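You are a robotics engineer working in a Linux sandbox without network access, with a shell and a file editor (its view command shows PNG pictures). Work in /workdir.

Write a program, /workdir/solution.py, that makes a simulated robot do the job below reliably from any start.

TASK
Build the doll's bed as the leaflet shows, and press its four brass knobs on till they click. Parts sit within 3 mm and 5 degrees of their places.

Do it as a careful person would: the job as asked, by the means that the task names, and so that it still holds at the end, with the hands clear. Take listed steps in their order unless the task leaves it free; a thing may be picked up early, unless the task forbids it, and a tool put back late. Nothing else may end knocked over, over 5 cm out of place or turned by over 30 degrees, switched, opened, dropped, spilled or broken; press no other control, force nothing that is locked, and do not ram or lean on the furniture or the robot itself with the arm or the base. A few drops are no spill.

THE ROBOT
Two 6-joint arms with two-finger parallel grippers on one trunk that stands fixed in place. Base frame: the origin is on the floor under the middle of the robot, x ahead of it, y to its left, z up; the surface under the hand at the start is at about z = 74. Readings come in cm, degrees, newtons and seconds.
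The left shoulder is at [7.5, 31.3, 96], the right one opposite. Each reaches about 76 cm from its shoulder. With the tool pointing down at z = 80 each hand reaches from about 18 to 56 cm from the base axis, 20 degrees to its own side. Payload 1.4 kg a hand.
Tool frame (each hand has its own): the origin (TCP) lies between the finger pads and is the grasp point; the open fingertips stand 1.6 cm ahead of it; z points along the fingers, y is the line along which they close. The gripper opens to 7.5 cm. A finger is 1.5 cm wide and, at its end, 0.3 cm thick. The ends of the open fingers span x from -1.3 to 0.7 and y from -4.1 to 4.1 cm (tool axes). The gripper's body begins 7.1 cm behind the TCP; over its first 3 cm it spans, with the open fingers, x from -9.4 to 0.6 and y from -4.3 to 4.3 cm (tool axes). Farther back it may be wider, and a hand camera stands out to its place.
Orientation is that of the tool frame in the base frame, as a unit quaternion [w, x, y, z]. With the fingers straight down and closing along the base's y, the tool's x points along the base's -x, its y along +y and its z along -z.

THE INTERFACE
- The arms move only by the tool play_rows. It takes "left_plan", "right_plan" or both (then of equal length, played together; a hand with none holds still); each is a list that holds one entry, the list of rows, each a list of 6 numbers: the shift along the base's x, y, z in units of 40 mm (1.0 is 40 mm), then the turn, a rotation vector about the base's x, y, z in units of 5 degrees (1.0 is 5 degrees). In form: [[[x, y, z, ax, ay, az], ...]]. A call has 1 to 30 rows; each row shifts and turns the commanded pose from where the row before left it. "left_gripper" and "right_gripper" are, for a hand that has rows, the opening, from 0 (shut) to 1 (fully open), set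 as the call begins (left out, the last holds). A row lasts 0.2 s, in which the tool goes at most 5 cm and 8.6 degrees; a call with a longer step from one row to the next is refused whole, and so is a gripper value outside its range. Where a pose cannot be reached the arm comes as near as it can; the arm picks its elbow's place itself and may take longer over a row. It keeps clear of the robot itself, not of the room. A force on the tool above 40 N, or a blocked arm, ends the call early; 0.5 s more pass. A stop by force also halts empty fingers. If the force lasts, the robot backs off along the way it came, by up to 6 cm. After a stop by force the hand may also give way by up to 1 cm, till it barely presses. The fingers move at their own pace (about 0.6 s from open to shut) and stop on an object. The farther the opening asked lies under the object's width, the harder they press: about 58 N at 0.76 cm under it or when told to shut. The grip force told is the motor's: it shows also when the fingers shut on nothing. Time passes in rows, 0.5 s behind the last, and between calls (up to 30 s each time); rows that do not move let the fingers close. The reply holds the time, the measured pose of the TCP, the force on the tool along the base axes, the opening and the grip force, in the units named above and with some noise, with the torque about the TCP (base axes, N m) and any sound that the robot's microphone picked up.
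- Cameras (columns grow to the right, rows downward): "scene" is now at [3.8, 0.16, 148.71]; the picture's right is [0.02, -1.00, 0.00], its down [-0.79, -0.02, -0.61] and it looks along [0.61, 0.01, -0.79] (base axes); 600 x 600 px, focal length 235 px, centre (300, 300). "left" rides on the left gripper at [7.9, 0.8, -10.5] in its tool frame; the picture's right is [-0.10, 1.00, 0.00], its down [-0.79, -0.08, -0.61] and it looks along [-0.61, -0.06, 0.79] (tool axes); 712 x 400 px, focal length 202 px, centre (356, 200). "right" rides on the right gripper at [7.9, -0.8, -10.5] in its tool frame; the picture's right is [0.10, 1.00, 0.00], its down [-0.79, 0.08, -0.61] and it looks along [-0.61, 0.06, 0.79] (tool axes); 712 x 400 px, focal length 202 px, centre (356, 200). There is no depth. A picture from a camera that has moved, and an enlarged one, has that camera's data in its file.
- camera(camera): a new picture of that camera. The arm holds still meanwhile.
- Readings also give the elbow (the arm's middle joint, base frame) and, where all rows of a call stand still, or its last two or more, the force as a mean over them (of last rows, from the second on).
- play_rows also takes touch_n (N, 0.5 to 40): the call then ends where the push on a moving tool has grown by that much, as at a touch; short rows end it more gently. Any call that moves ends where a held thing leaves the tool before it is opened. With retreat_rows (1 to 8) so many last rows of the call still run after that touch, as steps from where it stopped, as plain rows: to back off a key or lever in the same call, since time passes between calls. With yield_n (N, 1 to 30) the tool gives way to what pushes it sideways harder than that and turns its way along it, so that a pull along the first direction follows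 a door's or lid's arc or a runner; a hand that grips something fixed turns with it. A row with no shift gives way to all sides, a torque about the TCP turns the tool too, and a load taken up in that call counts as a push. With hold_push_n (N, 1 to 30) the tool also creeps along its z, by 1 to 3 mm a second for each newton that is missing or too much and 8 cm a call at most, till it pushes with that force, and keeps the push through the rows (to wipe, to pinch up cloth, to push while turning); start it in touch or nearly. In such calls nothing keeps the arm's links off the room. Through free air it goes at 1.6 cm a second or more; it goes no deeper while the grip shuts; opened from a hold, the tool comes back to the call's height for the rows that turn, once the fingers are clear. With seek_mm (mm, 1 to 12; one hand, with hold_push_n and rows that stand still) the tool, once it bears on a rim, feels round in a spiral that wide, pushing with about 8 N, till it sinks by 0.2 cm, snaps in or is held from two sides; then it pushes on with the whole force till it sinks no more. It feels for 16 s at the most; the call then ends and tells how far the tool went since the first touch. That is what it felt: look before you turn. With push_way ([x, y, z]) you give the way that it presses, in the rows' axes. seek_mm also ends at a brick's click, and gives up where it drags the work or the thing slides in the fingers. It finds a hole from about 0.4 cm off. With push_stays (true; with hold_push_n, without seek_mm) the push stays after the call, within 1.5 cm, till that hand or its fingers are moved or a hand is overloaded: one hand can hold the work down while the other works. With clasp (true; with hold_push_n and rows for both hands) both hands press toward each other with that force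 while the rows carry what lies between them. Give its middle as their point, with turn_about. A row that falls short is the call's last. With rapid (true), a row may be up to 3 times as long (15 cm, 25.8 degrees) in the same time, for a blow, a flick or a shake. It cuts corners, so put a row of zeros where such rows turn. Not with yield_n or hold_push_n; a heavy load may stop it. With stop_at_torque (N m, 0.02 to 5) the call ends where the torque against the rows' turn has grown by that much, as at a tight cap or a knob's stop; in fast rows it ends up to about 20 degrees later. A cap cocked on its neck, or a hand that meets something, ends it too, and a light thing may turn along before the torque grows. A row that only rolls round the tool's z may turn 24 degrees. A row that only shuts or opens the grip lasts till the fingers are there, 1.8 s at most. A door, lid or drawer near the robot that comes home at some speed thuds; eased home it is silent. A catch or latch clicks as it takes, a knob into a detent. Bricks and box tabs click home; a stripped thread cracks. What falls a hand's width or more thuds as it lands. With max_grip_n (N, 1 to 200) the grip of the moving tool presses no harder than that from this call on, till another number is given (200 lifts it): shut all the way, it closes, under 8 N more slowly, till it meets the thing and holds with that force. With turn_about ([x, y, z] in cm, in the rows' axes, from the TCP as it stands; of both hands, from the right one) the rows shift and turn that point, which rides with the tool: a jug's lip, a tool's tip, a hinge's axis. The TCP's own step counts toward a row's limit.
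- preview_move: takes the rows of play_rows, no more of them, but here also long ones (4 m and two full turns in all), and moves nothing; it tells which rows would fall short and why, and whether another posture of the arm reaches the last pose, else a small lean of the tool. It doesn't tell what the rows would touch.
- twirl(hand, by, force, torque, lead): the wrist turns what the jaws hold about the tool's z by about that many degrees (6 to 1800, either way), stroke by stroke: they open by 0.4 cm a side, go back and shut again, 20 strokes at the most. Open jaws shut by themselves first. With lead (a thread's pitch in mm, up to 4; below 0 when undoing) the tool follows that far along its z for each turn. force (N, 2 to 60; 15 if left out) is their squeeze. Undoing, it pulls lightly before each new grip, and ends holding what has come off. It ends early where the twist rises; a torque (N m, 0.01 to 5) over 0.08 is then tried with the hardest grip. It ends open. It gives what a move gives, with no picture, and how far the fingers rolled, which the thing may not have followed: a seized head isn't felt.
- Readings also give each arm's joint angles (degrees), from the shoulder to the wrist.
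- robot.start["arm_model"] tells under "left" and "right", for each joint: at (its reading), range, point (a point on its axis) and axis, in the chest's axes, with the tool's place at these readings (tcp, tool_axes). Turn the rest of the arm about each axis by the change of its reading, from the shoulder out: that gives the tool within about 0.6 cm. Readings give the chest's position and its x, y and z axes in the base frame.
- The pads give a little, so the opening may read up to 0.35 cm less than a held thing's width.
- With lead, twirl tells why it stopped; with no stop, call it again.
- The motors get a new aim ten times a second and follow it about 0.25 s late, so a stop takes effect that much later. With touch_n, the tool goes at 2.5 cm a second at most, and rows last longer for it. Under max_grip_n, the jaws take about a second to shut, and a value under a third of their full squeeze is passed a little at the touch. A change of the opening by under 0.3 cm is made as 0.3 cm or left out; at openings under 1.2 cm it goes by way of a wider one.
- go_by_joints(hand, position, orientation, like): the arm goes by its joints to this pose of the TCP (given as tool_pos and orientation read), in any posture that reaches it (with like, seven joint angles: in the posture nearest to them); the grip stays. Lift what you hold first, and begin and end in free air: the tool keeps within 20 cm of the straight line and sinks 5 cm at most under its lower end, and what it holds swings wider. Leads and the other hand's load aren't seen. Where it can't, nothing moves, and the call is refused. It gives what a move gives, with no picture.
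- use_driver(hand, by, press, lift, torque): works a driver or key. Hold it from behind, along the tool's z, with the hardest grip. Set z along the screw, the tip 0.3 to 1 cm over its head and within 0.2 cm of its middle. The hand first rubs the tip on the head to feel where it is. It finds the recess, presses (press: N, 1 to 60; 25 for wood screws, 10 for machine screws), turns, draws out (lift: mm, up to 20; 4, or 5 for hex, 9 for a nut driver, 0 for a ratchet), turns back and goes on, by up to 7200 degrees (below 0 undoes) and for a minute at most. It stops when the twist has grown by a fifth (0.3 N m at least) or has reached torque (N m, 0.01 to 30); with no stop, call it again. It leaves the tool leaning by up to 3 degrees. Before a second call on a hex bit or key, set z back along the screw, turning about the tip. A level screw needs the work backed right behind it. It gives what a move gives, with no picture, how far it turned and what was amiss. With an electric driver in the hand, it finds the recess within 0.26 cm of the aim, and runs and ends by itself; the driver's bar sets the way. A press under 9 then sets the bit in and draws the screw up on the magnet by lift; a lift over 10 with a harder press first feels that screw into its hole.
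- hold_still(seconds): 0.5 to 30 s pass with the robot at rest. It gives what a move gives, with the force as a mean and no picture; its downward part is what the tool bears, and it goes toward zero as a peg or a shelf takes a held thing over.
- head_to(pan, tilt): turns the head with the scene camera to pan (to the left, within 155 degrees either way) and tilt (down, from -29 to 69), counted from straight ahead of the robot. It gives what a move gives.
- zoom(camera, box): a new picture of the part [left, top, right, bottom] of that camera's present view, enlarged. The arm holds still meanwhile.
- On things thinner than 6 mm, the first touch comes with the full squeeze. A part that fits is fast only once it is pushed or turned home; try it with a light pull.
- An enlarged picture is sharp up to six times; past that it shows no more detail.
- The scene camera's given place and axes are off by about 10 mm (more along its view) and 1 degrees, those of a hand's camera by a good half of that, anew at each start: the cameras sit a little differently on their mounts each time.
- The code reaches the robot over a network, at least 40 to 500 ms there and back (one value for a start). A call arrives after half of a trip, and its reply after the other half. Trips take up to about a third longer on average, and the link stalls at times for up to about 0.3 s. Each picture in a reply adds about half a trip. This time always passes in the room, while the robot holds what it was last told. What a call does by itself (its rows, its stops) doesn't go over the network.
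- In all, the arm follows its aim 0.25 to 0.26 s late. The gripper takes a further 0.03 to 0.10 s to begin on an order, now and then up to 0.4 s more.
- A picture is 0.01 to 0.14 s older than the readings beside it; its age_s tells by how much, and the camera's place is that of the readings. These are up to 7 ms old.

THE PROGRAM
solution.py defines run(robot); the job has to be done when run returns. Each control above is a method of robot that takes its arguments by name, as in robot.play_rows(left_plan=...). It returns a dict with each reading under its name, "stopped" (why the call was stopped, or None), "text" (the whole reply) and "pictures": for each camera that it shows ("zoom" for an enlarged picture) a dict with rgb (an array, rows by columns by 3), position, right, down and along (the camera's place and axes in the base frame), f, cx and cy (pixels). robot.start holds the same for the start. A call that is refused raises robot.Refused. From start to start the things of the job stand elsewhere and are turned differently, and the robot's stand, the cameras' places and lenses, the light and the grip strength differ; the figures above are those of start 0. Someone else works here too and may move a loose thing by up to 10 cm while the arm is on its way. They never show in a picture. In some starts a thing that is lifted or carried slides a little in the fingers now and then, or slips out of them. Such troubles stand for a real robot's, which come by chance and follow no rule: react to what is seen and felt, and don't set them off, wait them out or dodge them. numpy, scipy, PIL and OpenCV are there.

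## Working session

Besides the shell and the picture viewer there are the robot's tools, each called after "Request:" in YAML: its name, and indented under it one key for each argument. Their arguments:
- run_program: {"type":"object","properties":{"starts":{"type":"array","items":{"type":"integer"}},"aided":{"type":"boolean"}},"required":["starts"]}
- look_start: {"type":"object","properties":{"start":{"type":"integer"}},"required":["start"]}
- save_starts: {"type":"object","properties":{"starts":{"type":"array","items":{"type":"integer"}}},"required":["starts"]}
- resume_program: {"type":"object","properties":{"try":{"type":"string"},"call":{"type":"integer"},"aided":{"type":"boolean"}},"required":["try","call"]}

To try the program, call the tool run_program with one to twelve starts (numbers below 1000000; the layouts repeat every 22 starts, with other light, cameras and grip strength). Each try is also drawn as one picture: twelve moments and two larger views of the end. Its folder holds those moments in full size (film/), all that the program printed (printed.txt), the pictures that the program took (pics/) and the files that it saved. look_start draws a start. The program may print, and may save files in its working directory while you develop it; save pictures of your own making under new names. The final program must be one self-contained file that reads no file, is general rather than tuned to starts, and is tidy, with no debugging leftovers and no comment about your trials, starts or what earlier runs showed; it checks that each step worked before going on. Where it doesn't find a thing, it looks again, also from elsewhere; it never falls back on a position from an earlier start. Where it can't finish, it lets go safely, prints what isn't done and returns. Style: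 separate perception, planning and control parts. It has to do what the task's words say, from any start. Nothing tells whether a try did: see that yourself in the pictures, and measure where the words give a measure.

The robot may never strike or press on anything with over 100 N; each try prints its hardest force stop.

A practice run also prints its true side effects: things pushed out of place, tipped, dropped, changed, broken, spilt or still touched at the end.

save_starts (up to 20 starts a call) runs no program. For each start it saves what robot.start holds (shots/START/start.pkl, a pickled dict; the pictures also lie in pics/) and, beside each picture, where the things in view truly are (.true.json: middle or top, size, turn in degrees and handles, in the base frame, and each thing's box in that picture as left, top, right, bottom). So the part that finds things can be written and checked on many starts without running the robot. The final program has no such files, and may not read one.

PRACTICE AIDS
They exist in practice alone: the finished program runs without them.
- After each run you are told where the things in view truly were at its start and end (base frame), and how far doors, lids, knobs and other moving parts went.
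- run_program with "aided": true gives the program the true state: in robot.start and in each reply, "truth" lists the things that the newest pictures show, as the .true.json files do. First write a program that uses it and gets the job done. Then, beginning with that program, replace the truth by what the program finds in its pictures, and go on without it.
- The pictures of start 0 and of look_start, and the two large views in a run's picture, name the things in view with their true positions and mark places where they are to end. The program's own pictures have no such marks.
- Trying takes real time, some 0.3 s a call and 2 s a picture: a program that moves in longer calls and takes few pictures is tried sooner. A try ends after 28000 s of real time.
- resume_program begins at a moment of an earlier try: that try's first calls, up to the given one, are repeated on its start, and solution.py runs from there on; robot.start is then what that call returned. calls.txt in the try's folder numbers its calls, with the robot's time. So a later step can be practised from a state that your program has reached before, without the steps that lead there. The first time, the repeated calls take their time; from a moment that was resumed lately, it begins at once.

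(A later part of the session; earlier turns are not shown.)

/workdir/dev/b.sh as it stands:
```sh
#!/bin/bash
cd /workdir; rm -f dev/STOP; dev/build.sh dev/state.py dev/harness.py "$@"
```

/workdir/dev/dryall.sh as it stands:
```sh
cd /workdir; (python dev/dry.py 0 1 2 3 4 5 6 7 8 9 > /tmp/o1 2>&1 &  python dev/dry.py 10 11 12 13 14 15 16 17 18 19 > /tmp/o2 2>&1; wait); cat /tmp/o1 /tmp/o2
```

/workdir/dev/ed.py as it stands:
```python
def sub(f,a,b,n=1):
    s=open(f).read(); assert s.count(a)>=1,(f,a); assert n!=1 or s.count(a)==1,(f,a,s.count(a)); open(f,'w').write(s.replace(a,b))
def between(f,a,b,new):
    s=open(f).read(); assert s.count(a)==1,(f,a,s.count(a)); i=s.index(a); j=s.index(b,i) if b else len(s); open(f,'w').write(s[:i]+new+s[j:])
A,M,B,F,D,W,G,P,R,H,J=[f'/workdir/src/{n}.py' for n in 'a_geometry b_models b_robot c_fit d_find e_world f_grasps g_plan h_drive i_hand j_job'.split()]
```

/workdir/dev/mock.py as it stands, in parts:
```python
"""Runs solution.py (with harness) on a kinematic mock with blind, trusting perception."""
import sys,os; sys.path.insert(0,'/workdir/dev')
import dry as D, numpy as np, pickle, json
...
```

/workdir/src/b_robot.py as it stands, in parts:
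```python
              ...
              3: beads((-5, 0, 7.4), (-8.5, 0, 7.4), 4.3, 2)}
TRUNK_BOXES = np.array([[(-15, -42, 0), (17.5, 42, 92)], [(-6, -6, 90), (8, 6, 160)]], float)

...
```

Request:
run_program:
  starts: [0]
  aided: true

```text
start 0: the program ran to its end; ended at 12 s after 10 calls; force stops 0; side effects: none; picture: runs/021_start0/film.png
truly, at the start (base frame, cm): short bed end middle [53.3, -15.5, 81.5], turned 13.0 degrees; side rail middle [47.5, 20.5, 76.4], turned 0.0 degrees; side rail middle [47.5, 25.2, 76.4], turned 0.0 degrees; bed slat middle [36.5, 39.1, 75.6], turned -90.0 degrees; bed slat middle [39.7, 36.0, 75.6], turned -90.0 degrees; bed slat middle [45.3, 42.6, 75.6], turned -89.0 degrees; bed slat middle [57.4, 34.8, 75.6], turned -9.0 degrees; bed slat middle [59.9, 45.9, 75.0], turned -176.0 degrees; tall heart panel middle [48.5, -36.0, 81.0], turned -90.0 degrees; short heart panel middle [48.5, -31.0, 78.5], turned -90.0 degrees; bed knob middle [45.7, -14.6, 76.0], turned -1.0 degrees; bed knob middle [34.6, -20.9, 76.0], turned 122.0 degrees; bed knob middle [37.4, -5.6, 76.0], turned -112.0 degrees; bed knob middle [44.5, -46.8, 75.4], turned -81.0 degrees; panel holder middle [48.5, -33.5, 76.3], turned -90.0 degrees; green felt board middle [49.0, 0.0, 74.4], turned -90.0 degrees
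truly, at the end (base frame, cm): short bed end middle [53.3, -15.5, 81.5], turned 13.0 degrees; side rail middle [47.5, 20.5, 76.4], turned 0.0 degrees; side rail middle [47.5, 25.2, 76.4], turned 0.0 degrees; bed slat middle [36.5, 39.1, 75.6], turned -90.0 degrees; bed slat middle [39.7, 36.0, 75.6], turned -90.0 degrees; bed slat middle [45.3, 42.6, 75.6], turned -89.0 degrees; bed slat middle [57.4, 34.8, 75.6], turned -9.0 degrees; bed slat middle [59.9, 45.9, 75.0], turned -176.0 degrees; tall heart panel middle [48.5, -36.0, 81.0], turned -90.0 degrees; short heart panel middle [48.5, -31.0, 78.5], turned -90.0 degrees; bed knob middle [45.7, -14.6, 76.0], turned -1.0 degrees; bed knob middle [34.6, -20.9, 76.0], turned 122.0 degrees; bed knob middle [37.4, -5.6, 76.0], turned -112.0 degrees; bed knob middle [44.5, -46.8, 75.4], turned -81.0 degrees
10 [(16, 58, 4.6), (18, 64, 2.2), (20, 70, -0.2), (22, 76, -2.5), (24, 82, -4.7), (26, 88, -5.4), (28, 94, -5.3)]
right hand would fall short: row 26, 27, 28 (row 26: the arm would meet the robot's body; short by 1.2 cm and 1.0 degrees; no clear posture reaches the last pose from here; it does with the tool turned by [11.0, -6.0, 9.0] degrees about the base axes)
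33 [(16, 58, 4.1), (18, 64, 2.3), (20, 70, -0.1), (22, 76, -2.6), (24, 82, -5.1), (26, 88, -6.5), (28, 94, -6.5)]
right hand would fall short: row 27, 28 (row 27: the arm would meet the other arm; short by 2.0 cm and 2.0 degrees; no clear posture reaches the last pose from here)
45 [(16, 58, 3.0), (18, 64, 0.9), (20, 70, -1.2), (22, 76, -3.0), (24, 82, -5.1), (26, 88, -6.5), (28, 94, -6.5)]
right hand would fall short: row 26, 27, 28 (row 26: the arm would meet the other arm; short by 0.4 cm and 0.0 degrees; no clear posture reaches the last pose from here)
57 [(16, 58, 3.4), (18, 64, 0.9), (20, 70, -1.6), (22, 76, -4.1), (24, 82, -6.6), (26, 88, -8.0), (28, 94, -8.0)]
right hand would fall short: row 25, 26, 27, 28 (row 25: the arm would meet the other arm; short by 2.8 cm and 3.0 degrees; no clear posture reaches the last pose from here)
69 [(16, 58, 1.7), (18, 64, 1.7), (20, 70, -0.9), (22, 76, -3.6), (24, 82, -6.3), (26, 88, -8.0), (28, 94, -8.0)]
right hand would fall short: row 23, 24, 25, 26, 27, 28 (row 23: the arm would meet the robot's body; short by 1.6 cm and 2.0 degrees; no clear posture reaches the last pose from here)
```

```bash
cd /workdir; cat > /tmp/e.py <<'EOF'
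import sys; sys.path.insert(0,'/workdir/dev')
from ed import *
sub(B,"[(-6, -6, 90), (8, 6, 160)]","[(-6, -4, 90), (5.5, 4, 160)]")
EOF
python /tmp/e.py; echo '{"setbacks":5,"limit":2300}' > dev/cfg.json; dev/b.sh; bash dev/dryall.sh; cat dev/mock.py | head -60
```

```text
3158 solution.py
0 n15 y-5 3s ckR5 ckR5 ckR5 eL1 eR2 _L4 rR1/0 rL2/0 sL1 sL3 sL2 sL1 _L5 sL1 pR1 pR0 kR3/1 kR1/0 kR1!L/0 _R5 kR1/0 = 21 8s
1 n15 y-6 3s ckR4 ckR5 eL2 eR1 _L5 rR2/1 rL3/0 sL1 _L6 sR3 sL1 sL2 sL9~ pR2 pR1 _R6 kR3/5 kR2/1 kR1!L/0 kR2/0 = 20 9s
2 n15 y-7 3s ckR4 ckR3 ckR5 ckR5 eL2 eR2 _L5 rR2/1 rL3/0 sL1 _L5 sR2 sL1 sL2 sL3 pR2 pR0 kR3/5 kR1/1 kR1/0 kR1/0 = 21 8s
3 n15 y0 3s csL4 csL6 ckR4 ckR5 eL2 eR3 _L5 rR2/1 rL2/0 sL1 sL2 sL1 sL1 sL6~ pR2 pR1 _R5 kR3/2 kR1/2 kR3!L/0 kR1/0 = 21 9s
4 n15 y-12 3s csR4 ckR6 eL2 eR1 rR2/0 rL3/0 sR1 _L3 sR1 sL1 sL3 sL2 pR1 pR0 _R5 kR3/3 kR1/0 _R6 kR1/0 _R6 kR1/0 = 21 10s
5 n15 y6 2s csL5 ckR5 ckR5 eL1 eL2 rL2/0 rL1/0 sL1 sL1 sL1 sL1 sL2 pR4!L pR1 kR3/0 kR1/1 kR2/0 kL3!L/0 = 18 7s
6 n15 y2 3s csL6 ckR7 ckR4 eL1 eR2 rL2/1 rL6~/0 sL1 sL1 sL1 sL1 sL1 pR2!L pR0 kR3/1 _R4 kR1/1 kR3!L/0 _R7 kR1/0 = 20 8s
7 n15 y-6 3s csR4 ckL8 ckL6 eL1 eR1 rR1/0 rL2/0 sL1 sR1 sL1 sL1 sL6~ pR1 pR0 _L5 kL2/2 _R4 kR1/0 kL1/0 _R5 kR1/0 = 21 9s
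8 n14 y-18 2s csR3 ckR5 ckR5 eR2 eR1 rR1/0 rR1/0 sL1 sR1 sL2 sR3 sL6~ pR1 pR1 kR3/3 kR1/0 _L6 kL1!L/0 = 18 7s
9 n15 y0 2s csL5 ckR8~ ckR4 eL2 eR1 _L5 rR2/1 rL2/0 sL1 sL2 sL1 sL1 sL2 pR2 pR1 _R6 kR3/2 _R4 kR1/2 kR3!L/0 _R5 kR1/0 = 22 9s
10 n15 y-12 2s ceR4 ckR5 ckR7 eL2 eR1 rR2/0 rL3/0 sL1 _L3 sR1 sL1 _L4 sR2 sL5~ pR1 pR0 kR3/3 kR1/0 _R5 kR1!L/0 _R6 kR1/0 = 22 10s
11 n15 y0 2s ckL6 ckL5 ckR5 ckR4 eL1 eR3 rL3/1 rL1/0 sL1 sL1 sL1 sL1 sL6~ pR2 pR0 kL3/1 kR1/0 kL1/0 kR1/0 = 19 7s
12 n15 y-8 3s csL5 ckR9~ ckR6 ckR5 eL2 eR1 _L5 rR1/1 rL4/0 sL1 _L5 sR2 sL1 sL2 sL6 pR2 pR0 kR4/5 _R5 kR1/1 kR1/0 _R3 kR1/0 = 23 10s
13 n15 y-12 2s csR3 ckL5 ckR8 ckL7 eL2 eR1 rR2/0 rL3/0 sL1 sR0 sL1 sL3 sL5~ pR1 pR0 kR3/3 _R4 kR1/0 kL1!L/0 kL2!L/0 = 20 9s
14 n15 y5 2s csL4 ckR5 ckR5 eL2 eR2 _L6 rL3/1 rL2/0 sL1 sL1 sL1 sL1 sL2 pR3!L pR1 _R18 _L10~ kL2/2 kR1/3 kR1/0 _R4 kR0/0 = 22 10s
15 n15 y6 3s csR6 csL7 csL10~ eL2 eR1 rL2/0 rR5~/0 sL0 sR0 sL0 sL1 sL1 pR4!L pR0 kR3/0 kR2/1 _R4 kL1/0 kR1/0 = 19 7s
16 n14 y-16 2s ckR4 ckR4 ckR5 eR2 eR1 rR1/0 rR1/0 sL1 sR2 sL1 _L4 sR1 sL6~ pR1 pR1 kR3/3 kR1/0 kR1/0 = 18 7s
17 n15 y-2 3s ckR4 ckR3 eL2 eR2 _L5 rR2/1 rL2/0 sL1 sL2 sL1 sL1 sL2 pR2 pR0 kR3/3 kR1/1 kR2/0 _R3 kR1/0 = 19 7s
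18 n15 y2 3s csL6 ckR3 ckR5 eL2 eR2 _L5 rR2/1 rL2/0 sL1 sL1 sL1 sL1 sL6~ pR3 pR1 _R11 kL2/2 kR1/2 kR3/0 kR1/0 = 20 10s
19 n15 y0 3s ckR4 ckR4 ckR5 eL2 eR2 _L5 rR2/1 _L5 rL1/0 sL1 sL2 sL1 sL2 sL4 pR2 pR1 kR3/2 _R4 kR1/2 kR2/0 _R5 kR1/0 = 22 8s
"""Runs solution.py (with harness) on a kinematic mock with blind, trusting perception."""
import sys,os; sys.path.insert(0,'/workdir/dev')
import dry as D, numpy as np, pickle, json
s=int(sys.argv[1]); os.makedirs('/tmp/mock',exist_ok=True); os.chdir('/tmp/mock')
G={'__name__':'sol'}; exec(compile(open('/workdir/solution.py').read(),'/workdir/solution.py','exec'),G); globals().update(G)
st=pickle.load(open(f'/workdir/shots/{s}/start.pkl','rb')); rng=np.random.default_rng(0)
class Mock:
    Refused=RuntimeError
    def __init__(m):
        m.start=st; m.r={k:v for k,v in st.items() if k not in('pictures','arm_model')}; m.L={h:Linkage(st['arm_model'][h],st['chest position']) for h in('left','right')}
        m.q={h:L.from_reading(st[h+'_joint angles']) for h,L in m.L.items()}; m.cmd={h:m.L[h].pose(m.q[h]) for h in m.L}
    def to(m,h,pose):
        m.cmd[h]=pose; a=m.L[h].solve(pose.p,pose.R); assert np.isfinite(a).all(),'unreachable aim'
        F=Drive.FRICTION+Drive.FRICTION_BY_LOAD*np.abs(np.r_[0,m.L[h].levers(m.q[h]),0])+rng.normal(size=6)*Drive.SCATTER*.7; a=a-Drive.DROOP; m.q[h]=np.clip(m.q[h],a-F,a+F)
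    def rep(m,dt,**k):
        m.r['time']+=dt
        for h,L in m.L.items():
            p=L.pose(m.q[h]); x,y,z,w=Rotation.from_matrix(p.R).as_quat(); a=np.zeros(7); a[L.LISTED]=m.q[h]*L.signs+L.UPRIGHT
            m.r.update({h+'_tool_pos':p.p.round(2),h+'_orientation':[w,x,y,z],h+'_joint angles':a.round(1)})
        return {**m.r,'text':'','stopped':None,**k}
    def go_by_joints(m,hand,position,orientation,like):
        w,x,y,z=orientation; m.to(hand,Pose(position,Rotation.from_quat([x,y,z,w]).as_matrix())); return m.rep(1)
    def play_rows(m,**k):
        h='left' if 'left_plan' in k else 'right'; rows=k[h+'_plan'][0]; assert len(rows)<=30
        for r in np.array(rows):
            assert norm(r[:3])*4<=5 and norm(r[3:])*5<=8.6,r
            m.to(h,Pose(m.cmd[h].p+r[:3]*4,rot_vec(np.radians(r[3:]*5))@m.cmd[h].R))
        if h+'_gripper' in k: m.r[h+'_width']=k[h+'_gripper']*7.5 or m.width
        return m.rep(.2*len(rows)+.7,text='heard: snap' if m.pressing else '')
    def camera(m,camera): return m.rep(.2,pictures={camera:dict(st['pictures'][camera])})
    def zoom(m,camera,box):
        p=dict(st['pictures'][camera]); H_,W_=p['rgb'].shape[:2]; assert 0<=box[0]<box[2]<=W_ and 0<=box[1]<box[3]<=H_,box
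        z=W_/(box[2]-box[0]); p.update(f=p['f']*z,cx=(p['cx']-box[0])*z,cy=(p['cy']-box[1])*z); return m.rep(.2,pictures={'zoom':p})
M=Mock(); M.pressing=False; M.last=np.zeros(6)
Fit.quality=lambda s,b=None:1.; Fit.search=lambda s,**k:1.
def refine(s,r=None): s.covariance=np.eye(len(s.x))*.1; return s
Fit.refine=refine; Finder.identify=Finder.weigh=lambda s,k,p,*a:(1.,p); Finder.find=lambda *a,**k:[]; G['felt_colour']=lambda *a:np.zeros(3)
def first_survey(W):
    T=D.true_world(s); W.board.local=Pose(T.board.pose.p,T.board.pose.R); W.parts=[Part(p.kind,Pose(p.pose.p,p.pose.R)) for p in T.parts]; W.holder=Part('holder',Pose(T.holder.pose.p,T.holder.pose.R)); return True
World.first_survey=first_survey; World.survey=lambda W:None
oc=Hand._close_on
def cl(h,part,grasp,pick): M.width=grasp.width; oc(h,part,grasp,pick)
Hand._close_on=cl
ob=Drive.bearing_down
def bd(d,q,n): M.pressing=n>12; return ob(d,q,n)*0
Drive.bearing_down=bd; og=Drive.grip
def gr(d,o): M.pressing=False; return og(d,o)
Drive.grip=gr; op=Hand.press
def pr(h,c): M.width=2.2; op(h,c)
Hand.press=pr; oc2=World.confirm
def cf(W,part,slot,arm):
    r=oc2(W,part,slot,arm)
    if slot.name in('slat 5','far knob of the short end') and r: e=H['job'].planner.slots[1].part; e.local=e.local@Pose((.3,0,0))
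    return r
World.confirm=cf
G['run'](M)
```

```bash
cd /workdir; (python dev/mock.py 18 2>&1 | tail -4) & (python dev/mock.py 14 2>&1 | tail -4); wait; cat dev/harness.py; cat dev/ev.sh
```

```text
undone [] calls 787 pics 416 real 16 cpu 17
undone [] calls 764 pics 411 real 16 cpu 17

class Stop(BaseException): pass
H=dict(n=0,pics=0,depth=0,t0=time.time(),limit=1e9,job=None,fits=0)
def log(*a):
    j=H['job']; t=j.world.link.readings['time'] if j else 0
    H['log'].write(f"{H['n']:4d} {t:6.1f} "+' '*H['depth']+' '.join(f'{x:.2f}' if isinstance(x,float) else str(x) for x in a)+'\n'); H['log'].flush()
def rec(**k): pickle.dump(dict(n=H['n'],**k),H['rec']); H['rec'].flush()
def fp(p): return f'({p.p[0]:.2f},{p.p[1]:.2f},{p.p[2]:.2f} y{p.yaw:.1f} t{p.tilt:.1f})'
def hook(cls,name,before=None,after=None):
    old=getattr(cls,name)
    def new(self,*a,**k):
        c=before(self,*a,**k) if before else None
        H['depth']+=1
        try: r=old(self,*a,**k)
        finally: H['depth']-=1
        if after: after(self,c,r,*a,**k)
        return r
    setattr(cls,name,new)
def install():
    np.set_printoptions(precision=2,suppress=True,linewidth=250)
    H['log']=open('log.txt','w'); H['rec']=open('rec.pkl','wb')
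    def call_b(s,name,**k):
        if s.readings['time']>H['limit'] or os.path.exists('/workdir/dev/STOP'): raise Stop()
    def call_a(s,c,r,name,**k):
        H['n']+=1
        odd=[l for l in r['text'].split('\n') if not l.startswith(('time','left_','right_','chest','head pan','left joints','right joints','stops so far')) and l.strip()]
        if name in('camera','zoom'):
            for p in r['pictures'].values(): p['rgb']=np.ascontiguousarray(p['rgb']); H.setdefault('ids',{})[id(p['rgb'])]=(H['pics'],{q:v for q,v in p.items() if q!='rgb'}); H['pics']+=1
            odd=[l for l in odd if 'ound' in l or 'hear' in l]
        if odd or r['stopped']: log('!!',name,r['stopped'],' | '.join(odd)[:300])
    hook(Link,'call',call_b,call_a)
    def fol_a(s,c,r,path,*a,**k):
        rec(t='move',side=s.side,q0=c[0],lead=c[1],goal=path[-1],prev=path[-3:],rows=len(path),q=s.q,F=s.reading('contact_force'),T=s.reading('wrist_torque'))
        log('mv',s.side[0],len(path),'d',path[-1]-c[0],'e',s.q-path[-1])
    hook(Drive,'follow',lambda s,*a,**k:(s.q,dict(zip((1,-1),s.leads(a[0][-1])))),fol_a)
    hook(Drive,'grip',None,lambda s,c,r,o:log('grip',float(o),'->',s.reading('width')))
    def tag(f):
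        W=H['job'].world
        return 'bed' if f is W.bed else W.parts.index(f) if f in W.parts else None
    def vtag(v):
        W=H['job'].world; cams={id(W.scene):'scene',**{id(a.camera):a.side for a in W.arms}}
        return (cams[id(v.camera)],*H['ids'].get(id(v.rgb),(None,None)))
    def fit_b(s,views,suspects=None):
        s.update(); return snap(H['job']),{f:f.pose for f in [*(suspects or {}),*[a.tool for a in s.arms if any(v.camera is a.camera for v in views)]]},{tag(f):b for f,b in (suspects or {}).items()},list(s.parts),time.process_time(),{f:f.local for f in suspects or {}}
    def fit_a(s,c,r,views,suspects=None):
        rec(t='fit',k=H['fits'],before=c[0],after=snap(H['job']),views=[vtag(v) for v in views],arm=vtag(views[0])[0],suspects=c[2]); 
        o=f"FIT#{H['fits']} v{len(views)} q{r.quality():.2f}"; H['fits']+=1
        for f,p in c[1].items():
            g=c[5][f].gap_to(f.local) if f in c[5] else p.gap_to(f.pose)
            o+=f" | {getattr(f,'kind','bed' if f is s.bed else 'tool')} {g[0]:.2f},{g[1]:.1f}"+(f" q{r.quality(f):.2f}/{r.seen(f)} {fp(f.pose)}" if f.solid else '')
        poor=[f'{p.kind}{fp(p.pose)}q{r.quality(p):.2f}/{r.seen(p)}' for p in s.parts if r.seen(p)>=10 and r.quality(p)<.4]; S=H['job'].planner.slots
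        if s.bed in (suspects or {}) and S[0].part: o+=' | T'+fp(S[0].part.pose)+(f' S{S[1].pose.inv(S[1].part.pose.p)[:2]} {wrap(S[1].part.pose.yaw-S[0].part.pose.yaw,180):.1f}' if S[1].part else '')
        log(o,('POOR '+str(poor)) if poor else '',f'{time.process_time()-c[4]:.1f}s')
    hook(World,'forget',lambda s,p:log('FORGET',p.kind,fp(p.pose)))
    hook(World,'survey',lambda s:log('SURVEY'))
    hook(Planner,'lookout',None,lambda s,c,r,*a:log('lookout',r))
    def play_a(s,c,r,aims,opening=None):
        if H.get('pressing') and opening is None and len(aims)<=3 and not H.get('infollow'): log('bear lead',s.aim-s.q,'dq',s.q-H['pressing'][0],'F',s.reading('contact_force'),r)
    hook(Drive,'play',None,play_a)
    hook(Drive,'bearing_down',lambda s,q,n:(H.update(pressing=[q]),log('newtons',n)))
    hook(Drive,'grip',lambda s,o:H.update(pressing=None))
    hook(World,'fit',fit_b,fit_a)
    def truth(kind=None):
        T=H['job'].world.link.readings.get('truth') or []; T=T['things'] if isinstance(T,dict) else T
        return T
    def near_truth(part):
        T=[t for t in truth() if part.family in t['name']]
        if not T: return ''
        t=min(T,key=lambda t:norm(np.array(t['centre'])-part.middle)); return f"T{t['centre']} y{t['yaw']} t{t['tilt']} d{np.array(t['centre'])-part.middle}"
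    H['near_truth']=near_truth
    def insp_a(s,c,r,part,arm):
        g=c.gap_to(nearest_twin(part.kind,part.pose,c)); log('inspect',r,part.kind,fp(part.pose),f'moved {g[0]:.2f},{g[1]:.0f}',near_truth(part)); rec(t='inspect',after=snap(H['job']),pics=H['pics'])
    hook(World,'inspect',lambda s,part,arm:part.pose,insp_a)
    hook(World,'confirm',None,lambda s,c,r,part,slot,arm:log('CONFIRM',r,slot.name,fp(part.pose),'slot',fp(slot.pose),near_truth(part),*([slot._offsets(part.pose).ravel()]+[near_truth(u.part) for u in slot.supports] if part.kind=='rail' else [])))
    hook(World,'find_missing',lambda s,*a,**k:list(s.parts),lambda s,c,r,*a,**k:len(c)!=len(s.parts) and log('found',[p.kind+fp(p.pose) for p in s.parts if p not in c]))
    hook(Hand,'steer',lambda s,b,g,k,above=0.,**kw:log('steer',s._miss(b,g,k,above)[1].round(1)),lambda s,c,r,b,g,k,above=0.,**kw:r and log('steered',r,s._miss(b,g,k,above)[1].round(1)))
    def study_a(s,c,r,slot):
        p=s.load; G=[s._gate(slot)]; log('study off',*[((joint_points(p.kind,p.pose)-joint_points(p.kind,g))@g.R).ravel() for g in G],near_truth(p),*[near_truth(u.part) for u in slot.supports])
    hook(Hand,'_study',None,study_a)
    hook(Hand,'_enter',None,lambda s,c,r,*a:log('ENTER',r))
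    hook(RailSlot,'slide',None,lambda s,c,r,p:log('SLIDE',r,s._offsets(p).ravel()))
    hook(Hand,'shunt',lambda s,c,slot:log('SHUNT',c.arm.side,f'lean {np.degrees(np.arccos(-c.pick.R[2,2])):.0f}'))
    hook(Hand,'_dip',None,lambda s,c,r,b,l:log('dip',float(b.pose.p[2]-l)))
    hook(World,'check_grip',None,lambda s,c,r,p,a:log('GRIP',p.kind,float(r)))
    hook(Hand,'_drag',lambda s,d:s.arm.tool.pose,lambda s,c,r,d:log('DRAG',d,s.arm.tool.pose.p-c.p))
    hook(Drive,'anchor',lambda s,q:s.q,lambda s,c,r,q:log('anchor',s.side[0],s.q-c))
    hook(Hand,'_roomiest',None,lambda s,c,r,*a:log('room',float(r[0]),float(r[1])))
    for n in('fill','shunt','square','press','take_stock'): hook(Job,n,lambda s,*a,n=n:(rec(t='step',state=snap(s)),log('----',n,*[x.name for x in a])))
    def stage_b(s,slot):
        if s.stage>=H.get('stage',99): raise Stop()
    hook(Job,'fill',stage_b)
    hook(Job,'move',lambda s,c,slot:log('MOVE',c.part.kind,fp(c.part.pose),'->',slot.name if c.settled is None else 'park',fp(c.release),c.arm.side,f'cost {c.cost:.1f} rough {c.grasp.rough} lean {np.degrees(np.arccos(-c.pick.R[2,2])):.0f}'))
    hook(Hand,'press',lambda s,c:log('PRESS',fp(c.part.pose),c.arm.side,f'lean {np.degrees(np.arccos(-c.pick.R[2,2])):.0f}'),lambda s,c,r,*a:log('PRESSED',s.world.link.clicks))
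    hook(Hand,'square',lambda s,c,slot:log('SQUARE',c.part.kind,c.arm.side,float(skew(slot))))
    oi=Setback.__init__
    def init(s,*a): oi(s,*a); log('SETBACK',*a)
    Setback.__init__=init
    globals()['print']=lambda *a:None
def layout_of(st):
    best=[]
    for k in range(20):
        d=json.load(open('/workdir/dev/layouts.json'))[str(k)]; best.append((norm(np.array(d)-np.r_[st['left_tool_pos'],st['right_tool_pos'],st['head pan, tilt']]),k))
    return min(best)
def run(robot):
    import builtins
    install(); cfg=json.load(open('/workdir/dev/cfg.json')); H['limit']=cfg.get('limit',1e9); H['stage']=cfg.get('stage',99); out=''
    try:
        if cfg.get('resume'):
            d,n=cfg['resume']; d='/workdir/runs/'+d; st=pickle.load(open(d+'/start.pkl','rb')); now=dict(robot.start)
            job=Job(FakeRobot(st)); job.world.link.robot=robot; H['job']=job; H['n']=n
            restore(job,[r for r in records(d) if r['t']=='step' and r['n']==n][-1]['state']); job.prepare=lambda:None
        else:
            st=dict(robot.start); job=H['job']=Job(robot)
        pickle.dump(st,open('start.pkl','wb')); H['layout']=layout_of(st)[1]; log('cwd',os.getcwd(),layout_of(st))
        out=experiment(job,cfg)
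    except Stop: out='stopped'
    except Exception: log(traceback.format_exc()); out=traceback.format_exc()[-200:]
    rec(t='end',state=snap(H['job'])); log('END',out)
    builtins.print(out,f"calls {H['n']} pics {H['pics']} real {time.time()-H['t0']:.0f} cpu {time.process_time():.0f}")
def experiment(job,cfg):
    Job.SETBACKS=cfg.get('setbacks',Job.SETBACKS)
    job.build(); job.withdraw(); return f'undone {job.undone()[:2]}'
#!/bin/bash
# ev.sh RUN [FROM TO] : events only
awk -v a=${2:-0} -v b=${3:-99999} '$1>=a && $1<=b' /workdir/runs/$1/log.txt | grep -E "SETBACK|MOVE|SLIDE|CONFIRM|FORGET|!!|END|ENTER|PRESS |SQUARE|found|lookout None|Error" | sed 's/  */ /g; s/^ //; s/ slot (.*T\[/ T[/; s/ d\[.*//; s/ rough False//; s/\(\.[0-9]\)[0-9]/\1/g; s/ t0\.0)/)/g; s/,74\.9 / /g' | cut -d' ' -f1,3- | awk '{ if ($2=="ENTER") {e=e substr($3,1,1)} else { if (e!="") printf "%s ", e; e=""; print } }' | cut -c1-${4:-125}
```

Request:
run_program:
  starts: [14,16,18,12]
  aided: true

```text
start 14: the program ran to its end; ended at 1124 s after 1135 calls; force stops 0; side effects: bed head panel is still touched; picture: runs/022_start14/film.png
truly, at the start (base frame, cm): short bed end middle [53.4, -4.6, 81.5], turned -141.0 degrees; side rail middle [52.5, 30.5, 76.4], turned 0.0 degrees; side rail middle [52.5, 35.2, 76.4], turned 0.0 degrees; bed slat middle [40.5, 20.4, 75.6], turned -33.0 degrees; bed slat middle [43.7, 47.7, 75.6], turned -102.0 degrees; bed slat middle [49.9, 46.0, 75.6], turned -90.0 degrees; bed slat middle [55.1, 46.0, 75.6], turned -90.0 degrees; bed slat middle [67.1, 42.0, 75.6], turned 166.0 degrees; tall heart panel middle [53.5, -26.0, 81.0], turned -90.0 degrees; short heart panel middle [53.5, -21.0, 78.5], turned -90.0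 degrees; bed knob middle [58.0, -38.1, 75.1], turned 81.0 degrees; bed knob middle [42.3, 0.8, 76.0], turned 167.0 degrees; bed knob middle [41.4, -9.2, 76.0], turned 110.0 degrees; bed knob middle [40.6, -20.8, 76.0], turned 176.0 degrees; panel holder middle [53.5, -23.5, 76.3], turned -90.0 degrees; tall bed end middle [61.0, 23.5, 83.5], turned -90.0 degrees
truly, at the end (base frame, cm): short bed end middle [46.3, -11.6, 81.5], turned -90.0 degrees; side rail middle [52.0, 2.0, 80.9], turned 91.0 degrees; side rail middle [40.3, 1.9, 80.9], turned -89.0 degrees; bed slat middle [46.0, 11.5, 82.0], turned 1.0 degrees; bed slat middle [46.2, -7.6, 82.0], turned -180.0 degrees; bed slat middle [46.1, 6.7, 82.0], turned -179.0 degrees; bed slat middle [46.2, -2.8, 82.0], turned -179.0 degrees; bed slat middle [46.2, 1.9, 82.0], turned -179.0 degrees; tall heart panel middle [54.0, -25.4, 85.5], turned -90.0 degrees; short heart panel middle [53.4, -20.4, 78.5], turned -89.0 degrees; bed knob middle [41.8, 23.8, 76.0], turned -117.0 degrees; bed knob middle [40.6, -20.7, 76.0], turned 86.0 degrees; panel holder middle [53.5, -22.9, 76.3], turned -89.0 degrees; green felt board middle [54.0, 10.0, 74.4], turned -90.0 degrees; tall bed end middle [46.0, 15.5, 83.5], turned -90.0 degrees
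undone ["the tall panel isn't in", "the short panel isn't in"] calls 1135 pics 587 real 4060 cpu 110

start 16: the program ran to its end; ended at 1084 s after 894 calls; force stops 0; side effects: none; picture: runs/022_start16/film.png
truly, at the start (base frame, cm): short bed end middle [39.5, -42.7, 81.5], turned 78.0 degrees; side rail middle [47.8, -13.3, 76.4], turned 174.0 degrees; side rail middle [47.5, 5.2, 76.4], turned 0.0 degrees; bed slat middle [34.3, 21.1, 75.6], turned 84.0 degrees; bed slat middle [39.7, 16.0, 75.6], turned -90.0 degrees; bed slat middle [44.9, 16.0, 75.6], turned -90.0 degrees; bed slat middle [61.5, 16.6, 75.6], turned 79.0 degrees; bed slat middle [55.3, 16.0, 75.6], turned -90.0 degrees; tall heart panel middle [48.5, -56.0, 81.0], turned -90.0 degrees; short heart panel middle [48.5, -51.0, 78.5], turned -90.0 degrees; bed knob middle [35.5, -5.4, 76.0], turned 178.0 degrees; bed knob middle [40.4, -34.4, 76.0], turned 106.0 degrees; bed knob middle [38.8, -27.6, 76.0], turned -82.0 degrees; green felt board middle [49.0, -20.0, 74.4], turned -90.0 degrees; tall bed end middle [56.0, -6.5, 83.5], turned -90.0 degrees; panel holder middle [48.5, -53.5, 76.3], turned -90.0 degrees
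truly, at the end (base frame, cm): short bed end middle [41.3, -29.4, 81.5], turned 90.0 degrees; side rail middle [47.1, -15.9, 80.9], turned -90.0 degrees; side rail middle [35.5, -15.9, 80.9], turned 90.0 degrees; bed slat middle [41.4, -6.3, 82.0], turned 180.0 degrees; bed slat middle [41.4, -25.5, 82.0], turned 180.0 degrees; bed slat middle [41.3, -11.0, 82.0], turned 0.0 degrees; bed slat middle [41.3, -15.9, 82.0], turned 180.0 degrees; bed slat middle [41.2, -20.7, 82.0], turned 0.0 degrees; tall heart panel middle [41.3, -2.4, 87.9], turned -90.0 degrees; short heart panel middle [41.3, -29.4, 85.4], turned -90.0 degrees; bed knob middle [49.8, -2.4, 92.8], turned 137.0 degrees; bed knob middle [49.8, -29.3, 88.8], turned -162.0 degrees; bed knob middle [32.8, -29.4, 88.8], turned 171.0 degrees; bed knob middle [32.8, -2.4, 92.8], turned 137.0 degrees
undone [] calls 894 pics 466 real 3489 cpu 112

start 18: the program ran to its end; ended at 2032 s after 1261 calls; force stops 0; side effects: none; picture: runs/022_start18/film.png
truly, at the start (base frame, cm): short bed end middle [57.0, -2.9, 81.5], turned -107.0 degrees; side rail middle [52.5, 25.5, 76.4], turned 0.0 degrees; side rail middle [52.5, 30.2, 76.4], turned 0.0 degrees; bed slat middle [39.9, 45.0, 75.6], turned 80.0 degrees; bed slat middle [44.7, 41.0, 75.6], turned -90.0 degrees; bed slat middle [54.0, 44.5, 75.6], turned -114.0 degrees; bed slat middle [46.4, 15.4, 75.6], turned -98.0 degrees; bed slat middle [63.6, 45.9, 75.6], turned -63.0 degrees; tall heart panel middle [53.5, -31.0, 81.0], turned -90.0 degrees; short heart panel middle [53.5, -26.0, 78.5], turned -90.0 degrees; bed knob middle [43.1, -41.1, 75.1], turned 113.0 degrees; bed knob middle [42.2, -12.4, 76.0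], turned -107.0 degrees; bed knob middle [41.9, -21.5, 76.0], turned 9.0 degrees; bed knob middle [54.4, -17.7, 76.0], turned -144.0 degrees; panel holder middle [53.5, -28.5, 76.3], turned -90.0 degrees
truly, at the end (base frame, cm): short bed end middle [47.8, -10.5, 81.5], turned -90.0 degrees; side rail middle [42.1, 3.0, 80.9], turned -91.0 degrees; side rail middle [53.7, 2.9, 80.9], turned 89.0 degrees; bed slat middle [48.0, 12.5, 82.0], turned 0.0 degrees; bed slat middle [47.8, -6.6, 82.0], turned 180.0 degrees; bed slat middle [47.8, -1.8, 82.0], turned 180.0 degrees; bed slat middle [48.0, 7.8, 82.0], turned 0.0 degrees; bed slat middle [47.9, 2.9, 82.0], turned 0.0 degrees; tall heart panel middle [48.1, 16.5, 87.9], turned -90.0 degrees; short heart panel middle [47.8, -10.6, 85.4], turned -90.0 degrees; bed knob middle [64.6, 12.8, 76.0], turned -95.0 degrees; bed knob middle [56.3, -10.6, 88.8], turned -166.0 degrees; bed knob middle [39.3, -10.5, 88.8], turned 159.0 degrees; bed knob middle [39.6, 16.5, 92.8], turned 169.0 degrees
undone ["the far knob of the tall end hasn't clicked"] calls 1261 pics 608 real 6811 cpu 141

start 12: the program ran to its end; ended at 1718 s after 1002 calls; force stops 0; side effects: none; picture: runs/022_start12/film.png
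truly, at the start (base frame, cm): short bed end middle [44.5, -13.7, 81.5], turned 103.0 degrees; side rail middle [52.5, 15.5, 76.4], turned 0.0 degrees; side rail middle [52.5, 20.2, 76.4], turned 0.0 degrees; bed slat middle [37.5, 38.0, 75.6], turned -69.0 degrees; bed slat middle [45.9, 5.5, 75.6], turned 85.0 degrees; bed slat middle [62.5, 40.3, 74.7], turned 0.0 degrees; bed slat middle [63.4, 30.8, 75.6], turned -9.0 degrees; bed slat middle [45.4, 29.6, 75.6], turned 103.0 degrees; tall heart panel middle [53.5, -41.0, 81.0], turned -90.0 degrees; short heart panel middle [53.5, -36.0, 78.5], turned -90.0 degrees; bed knob middle [57.6, -2.5, 76.0], turned -26.0 degrees; bed knob middle [57.0, -15.5, 76.0], turned -13.0 degrees; bed knob middle [36.2, -2.4, 76.0], turned -144.0 degrees; bed knob middle [39.9, -34.7, 76.0], turned -160.0 degrees; panel holder middle [53.5, -38.5, 76.3], turned -90.0 degrees
truly, at the end (base frame, cm): short bed end middle [46.1, -20.5, 81.5], turned 91.0 degrees; side rail middle [40.2, -7.0, 80.9], turned -90.0 degrees; side rail middle [51.8, -6.9, 80.9], turned 90.0 degrees; bed slat middle [45.9, 2.6, 82.0], turned 1.0 degrees; bed slat middle [45.9, -2.2, 82.0], turned -180.0 degrees; bed slat middle [45.9, -7.0, 82.0], turned 1.0 degrees; bed slat middle [46.0, -11.8, 82.0], turned 0.0 degrees; bed slat middle [46.0, -16.6, 82.0], turned -180.0 degrees; tall heart panel middle [45.9, 6.5, 87.9], turned -90.0 degrees; short heart panel middle [46.1, -20.5, 85.4], turned -89.0 degrees; bed knob middle [54.6, -20.4, 88.8], turned -163.0 degrees; bed knob middle [37.6, -20.6, 88.8], turned -178.0 degrees; bed knob middle [54.5, 6.6, 92.8], turned -104.0 degrees; bed knob middle [37.5, 6.5, 92.8], turned -164.0 degrees
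undone [] calls 1002 pics 478 real 5168 cpu 118
```

```bash
cd /workdir; dev/ev.sh 022_start14 | tail -60; echo; dev/ev.sh 022_start18 | tail -50
```

```text
8 found ['tall end(60.8,24.9 y-179.5)', 'short end(53.4,-3.2 y129.7)', 'tall panel(53.6,-24.6,75.5 y0.5)', 'short panel(53.6,
17 MOVE slat (40.1,21.7 y146.7) -> park (38.5,47.7,75.1 y80.9) left cost 4.2 lean 15
31 MOVE knob (41.4,-8.5,76.0 y20.5 t89.5) -> park (38.6,-30.0,76.2 y-113.9 t90.0) right cost 3.5 lean 15
44 MOVE knob (42.5,1.7,76.0 y77.3 t90.2) -> park (41.3,25.8,76.2 y61.2 t90.0) left cost 7.4 rough True lean 1
61 MOVE tall end (60.9,25.5 y0.4) -> tall end (46.1,16.7 y0.5) left cost 1.7 lean 15
87 CONFIRM True tall end (46.3,16.7 y0.5) T[46.4, 15.4, 83.5] y-90.0 t0
87 MOVE short end (53.4,-3.3 y129.7) -> short end (46.5,-10.2 y0.5) right cost 1.9 lean 30
124 CONFIRM True short end (46.4,-10.3 y-0.2) T[46.4, -11.5, 81.5] y-90.0 t0
124 MOVE rail (52.1,31.4 y0.6) -> park (47.9,4.7,75.1 y-4.3) left cost 5.1 lean 15
140 MOVE rail (47.9,4.7 y-4.3) -> far rail (52.2,3.3,79.3 y90.4) right cost 2.4 lean 30
T 185 CONFIRM True far rail (52.1,3.2,79.3 y90.2 t0.2) T[46.4, 15.4, 83.5] y-90.0 t0
185 MOVE rail (52.2,36.1 y-179.0) -> near rail (40.5,3.1,79.3 y-89.9) left cost 2.3 lean 30
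T 231 CONFIRM False near rail (40.4,3.3,80.1 y-90.0 t3.2) T[46.4, 15.4, 83.5] y-90.0 t0
236 SLIDE [ 0. -0.3 -0. ] [0.1 0.0 0.0 0.0 0.0 1.5]
251 CONFIRM True near rail (40.4,3.1,79.4 y90.1 t0.7) T[46.4, 15.4, 83.5] y-90.0 t0
251 MOVE slat (38.2,47.6 y-98.1) -> slat 5 (46.2,12.8,81.2 y0.5) left cost 0.7 lean 30
T 293 CONFIRM True slat 5 (46.2,12.9,81.2 y0.9 t0.2) T[46.4, 11.5, 82.0] y0.0 t0
293 MOVE slat (43.2,49.0 y78.3) -> slat 1 (46.3,-6.3,81.2 y0.7) left cost 1.4 lean 30
T 333 CONFIRM True slat 1 (46.2,-6.3,81.2 y0.7 t0.1) T[46.3, -7.6, 82.0] y-180.0 t0
333 MOVE slat (49.1,47.6 y91.5) -> slat 4 (46.2,8.0,81.2 y0.7) left cost 0.8 lean 15
T 372 CONFIRM True slat 4 (46.2,8.0,81.2 y0.9 t0.1) T[46.3, 6.7, 82.0] y-180.0 t0
372 MOVE slat (54.6,47.3 y90.2) -> slat 2 (46.3,-1.6,81.1 y0.7) left cost 1.4 lean 30
T 420 CONFIRM True slat 2 (46.3,-1.4,81.2 y0.9 t0.1) T[46.3, -2.9, 82.0] y-179.0 t0
420 MOVE slat (66.6,43.2 y166.2) -> slat 3 (46.3,3.3,81.2 y0.7) left cost 2.0 lean 42
T 462 CONFIRM True slat 3 (46.3,3.3,81.1 y1.0 t0.5) T[46.4, 1.9, 82.0] y-179.0 t0
462 MOVE tall panel (53.4,-24.1,75.5 y-0.9) -> tall panel (46.3,16.9,82.3 y0.2) right cost 2.8 lean 72
551 SETBACK the tall panel doesn't go in
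F 610 SETBACK the tall panel doesn't go back in its holder
T 651 MOVE tall panel (53.9,-24.1,75.5 y0.9) -> tall panel (46.3,16.7,82.3 y0.4) right cost 2.9 lean 72
658 lookout None
753 SETBACK the tall panel doesn't go in
778 SETBACK the tall panel doesn't go back in its holder
T 811 MOVE tall panel (55.6,-24.0,75.5 y0.5) -> tall panel (46.2,16.7,82.3 y0.6) right cost 2.8 lean 72
817 lookout None
FFF 1009 SETBACK the tall panel doesn't go in
T 1046 MOVE tall panel (54.8,-24.0,75.5 y1.2) -> tall panel (45.9,16.7,82.3 y0.8) right cost 2.9 lean 72
1053 lookout None
1115 SETBACK the tall panel doesn't go in
1135 SETBACK the tall panel doesn't go back in its holder
1135 END undone ["the tall panel isn't in", "the short panel isn't in"]

431 CONFIRM True short end (47.1,-10.0 y0.0) T[46.3, -10.3, 81.5] y-89.0 t0
431 MOVE slat (56.3,34.1 y174.1) -> slat 4 (47.2,8.3,81.2 y0.1) left cost 0.9 lean 15
T 474 CONFIRM True slat 4 (47.1,8.3,81.2 y0.1 t0.1) T[46.2, 8.0, 82.0] y1.0 t0
474 MOVE slat (55.3,44.6 y64.8) -> slat 2 (47.1,-1.2,81.2 y0.0) left cost 1.4 lean 30
T 530 CONFIRM True slat 2 (47.1,-1.2,81.2 y0.4 t0.5) T[46.3, -1.6, 82.0] y-179.0 t0
530 MOVE slat (64.8,45.8 y116.8) -> slat 3 (47.2,3.5,81.2 y0.2) left cost 5.9 rough True lean 42
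T 573 CONFIRM True slat 3 (47.2,3.5,81.1 y0.5 t0.7) T[46.3, 3.2, 82.0] y1.0 t0
573 MOVE tall panel (53.9,-30.4,75.5 y-1.8) -> tall panel (47.3,17.1,82.3 y0.1) right cost 2.9 lean 72
T 655 CONFIRM True tall panel (47.3,16.9,82.4 y0.4 t1.6) T[46.4, 16.6, 87.9] y-89.0 t0
656 SQUARE short end right -0.6
695 CONFIRM True short end (47.5,-10.0 y0.4) T[46.8, -10.3, 81.5] y-89.0 t0
695 MOVE short panel (54.0,-25.7,75.5 y0.0) -> short panel (47.5,-10.0,82.3 y0.4) right cost 0.6 lean 15
T 740 CONFIRM True short panel (47.4,-9.9,82.4 y0.7 t0.2) T[46.8, -10.3, 85.4] y-89.0 t0
740 MOVE knob (43.5,-41.0,75.1 y22.9 t89.2) -> far knob of the tall end (55.9,17.1,93.1 y30.6) right cost 3.8 lean 29
FT 806 CONFIRM True far knob of the tall end (55.9,17.1,93.2 y0.7 t0.7) T[54.9, 16.8, 92.9] y-147.0 t0
808 PRESS (55.9,17.1,93.2 y0.7 t0.7) left lean 20
824 !! play_rows stopped in row 2 (left hand): the arm was blocked (hand on something outside); the commanded pose is now the
831 PRESS (56.0,17.0,93.2 y0.8 t0.5) left lean 20
848 !! play_rows None heard: snap
849 !! play_rows None heard: pop
850 !! play_rows None heard: thud
851 !! play_rows None left hand out of reach, approached as far as the arm can: row 2 (row 2: the arm is stretched; short by 
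851 SETBACK the arm stopped: a pose was out of reach
857 PRESS (58.0,16.8,93.4 y-0.3 t3.1) left lean 29
870 PRESS (57.8,16.9,93.0 y0.2 t6.6) left lean 26
887 !! play_rows stopped in row 2 (left hand): the arm was blocked; the commanded pose is now the measured one stopped in row
896 SQUARE short panel right -0.9
925 CONFIRM True short panel (48.6,-10.2,82.3 y-1.2 t0.1) T[47.9, -10.6, 85.4] y-91.0 t0
925 MOVE knob (38.6,-32.3,76.0 y162.4 t90.0) -> far knob of the short end (57.2,-10.4,89.1 y28.8) right cost 1.1 lean 15
929 MOVE knob (38.8,-33.0,76.0 y49.4 t91.8) -> far knob of the short end (57.2,-10.4,89.1 y28.8) right cost 0.9 lean 17
T 968 CONFIRM True far knob of the short end (57.1,-10.4,89.2 y-1.3 t0.8) T[56.4, -10.6, 88.9] y-166.0 t0
969 PRESS (57.1,-10.4,89.2 y-1.3 t0.8) right lean 26
983 !! play_rows stopped in row 2 (right hand): the arm was blocked (hand on something outside); the commanded pose is now th
990 PRESS (57.2,-10.4,89.2 y-1.5 t0.7) right lean 26
1003 !! play_rows stopped in row 2 (right hand): the arm was blocked (hand on something outside); the commanded pose is now t
1010 MOVE knob (39.2,-25.9,76.0 y5.2 t90.0) -> near knob of the tall end (40.6,17.0,93.1 y29.0) right cost 1.2 lean 30
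1091 SETBACK the near knob of the tall end doesn't go in
1104 MOVE knob (38.6,-35.5,76.0 y-29.0 t90.0) -> near knob of the tall end (40.6,16.9,93.1 y29.0) right cost 1.3 lean 30
T 1151 CONFIRM True near knob of the tall end (40.6,16.7,93.2 y-1.2 t0.5) T[39.6, 16.5, 92.9] y167.0 t0
1152 PRESS (40.6,16.7,93.2 y-1.2 t0.5) left lean 10
1168 !! play_rows None heard: snap
1169 !! play_rows None heard: pop
1174 PRESS (40.6,16.9,93.2 y-1.6 t0.5) left lean 10
1187 !! play_rows None heard: snap
1193 MOVE knob (42.7,-21.3,76.0 y-97.5 t94.2) -> near knob of the short end (40.1,-10.0,89.1 y148.8) right cost 0.9 lean 19
1197 MOVE knob (42.2,-21.1,76.0 y-81.8 t90.0) -> near knob of the short end (40.1,-10.1,89.1 y148.8) right cost 0.9 lean 15
T 1240 CONFIRM True near knob of the short end (40.1,-10.1,89.1 y-0.9 t1.1) T[39.3, -10.5, 88.9] y157.0 t0
1241 PRESS (40.1,-10.1,89.1 y-0.9 t1.1) right lean 10
1253 !! play_rows None heard: snap
1261 END undone ["the far knob of the tall end hasn't clicked"]
```

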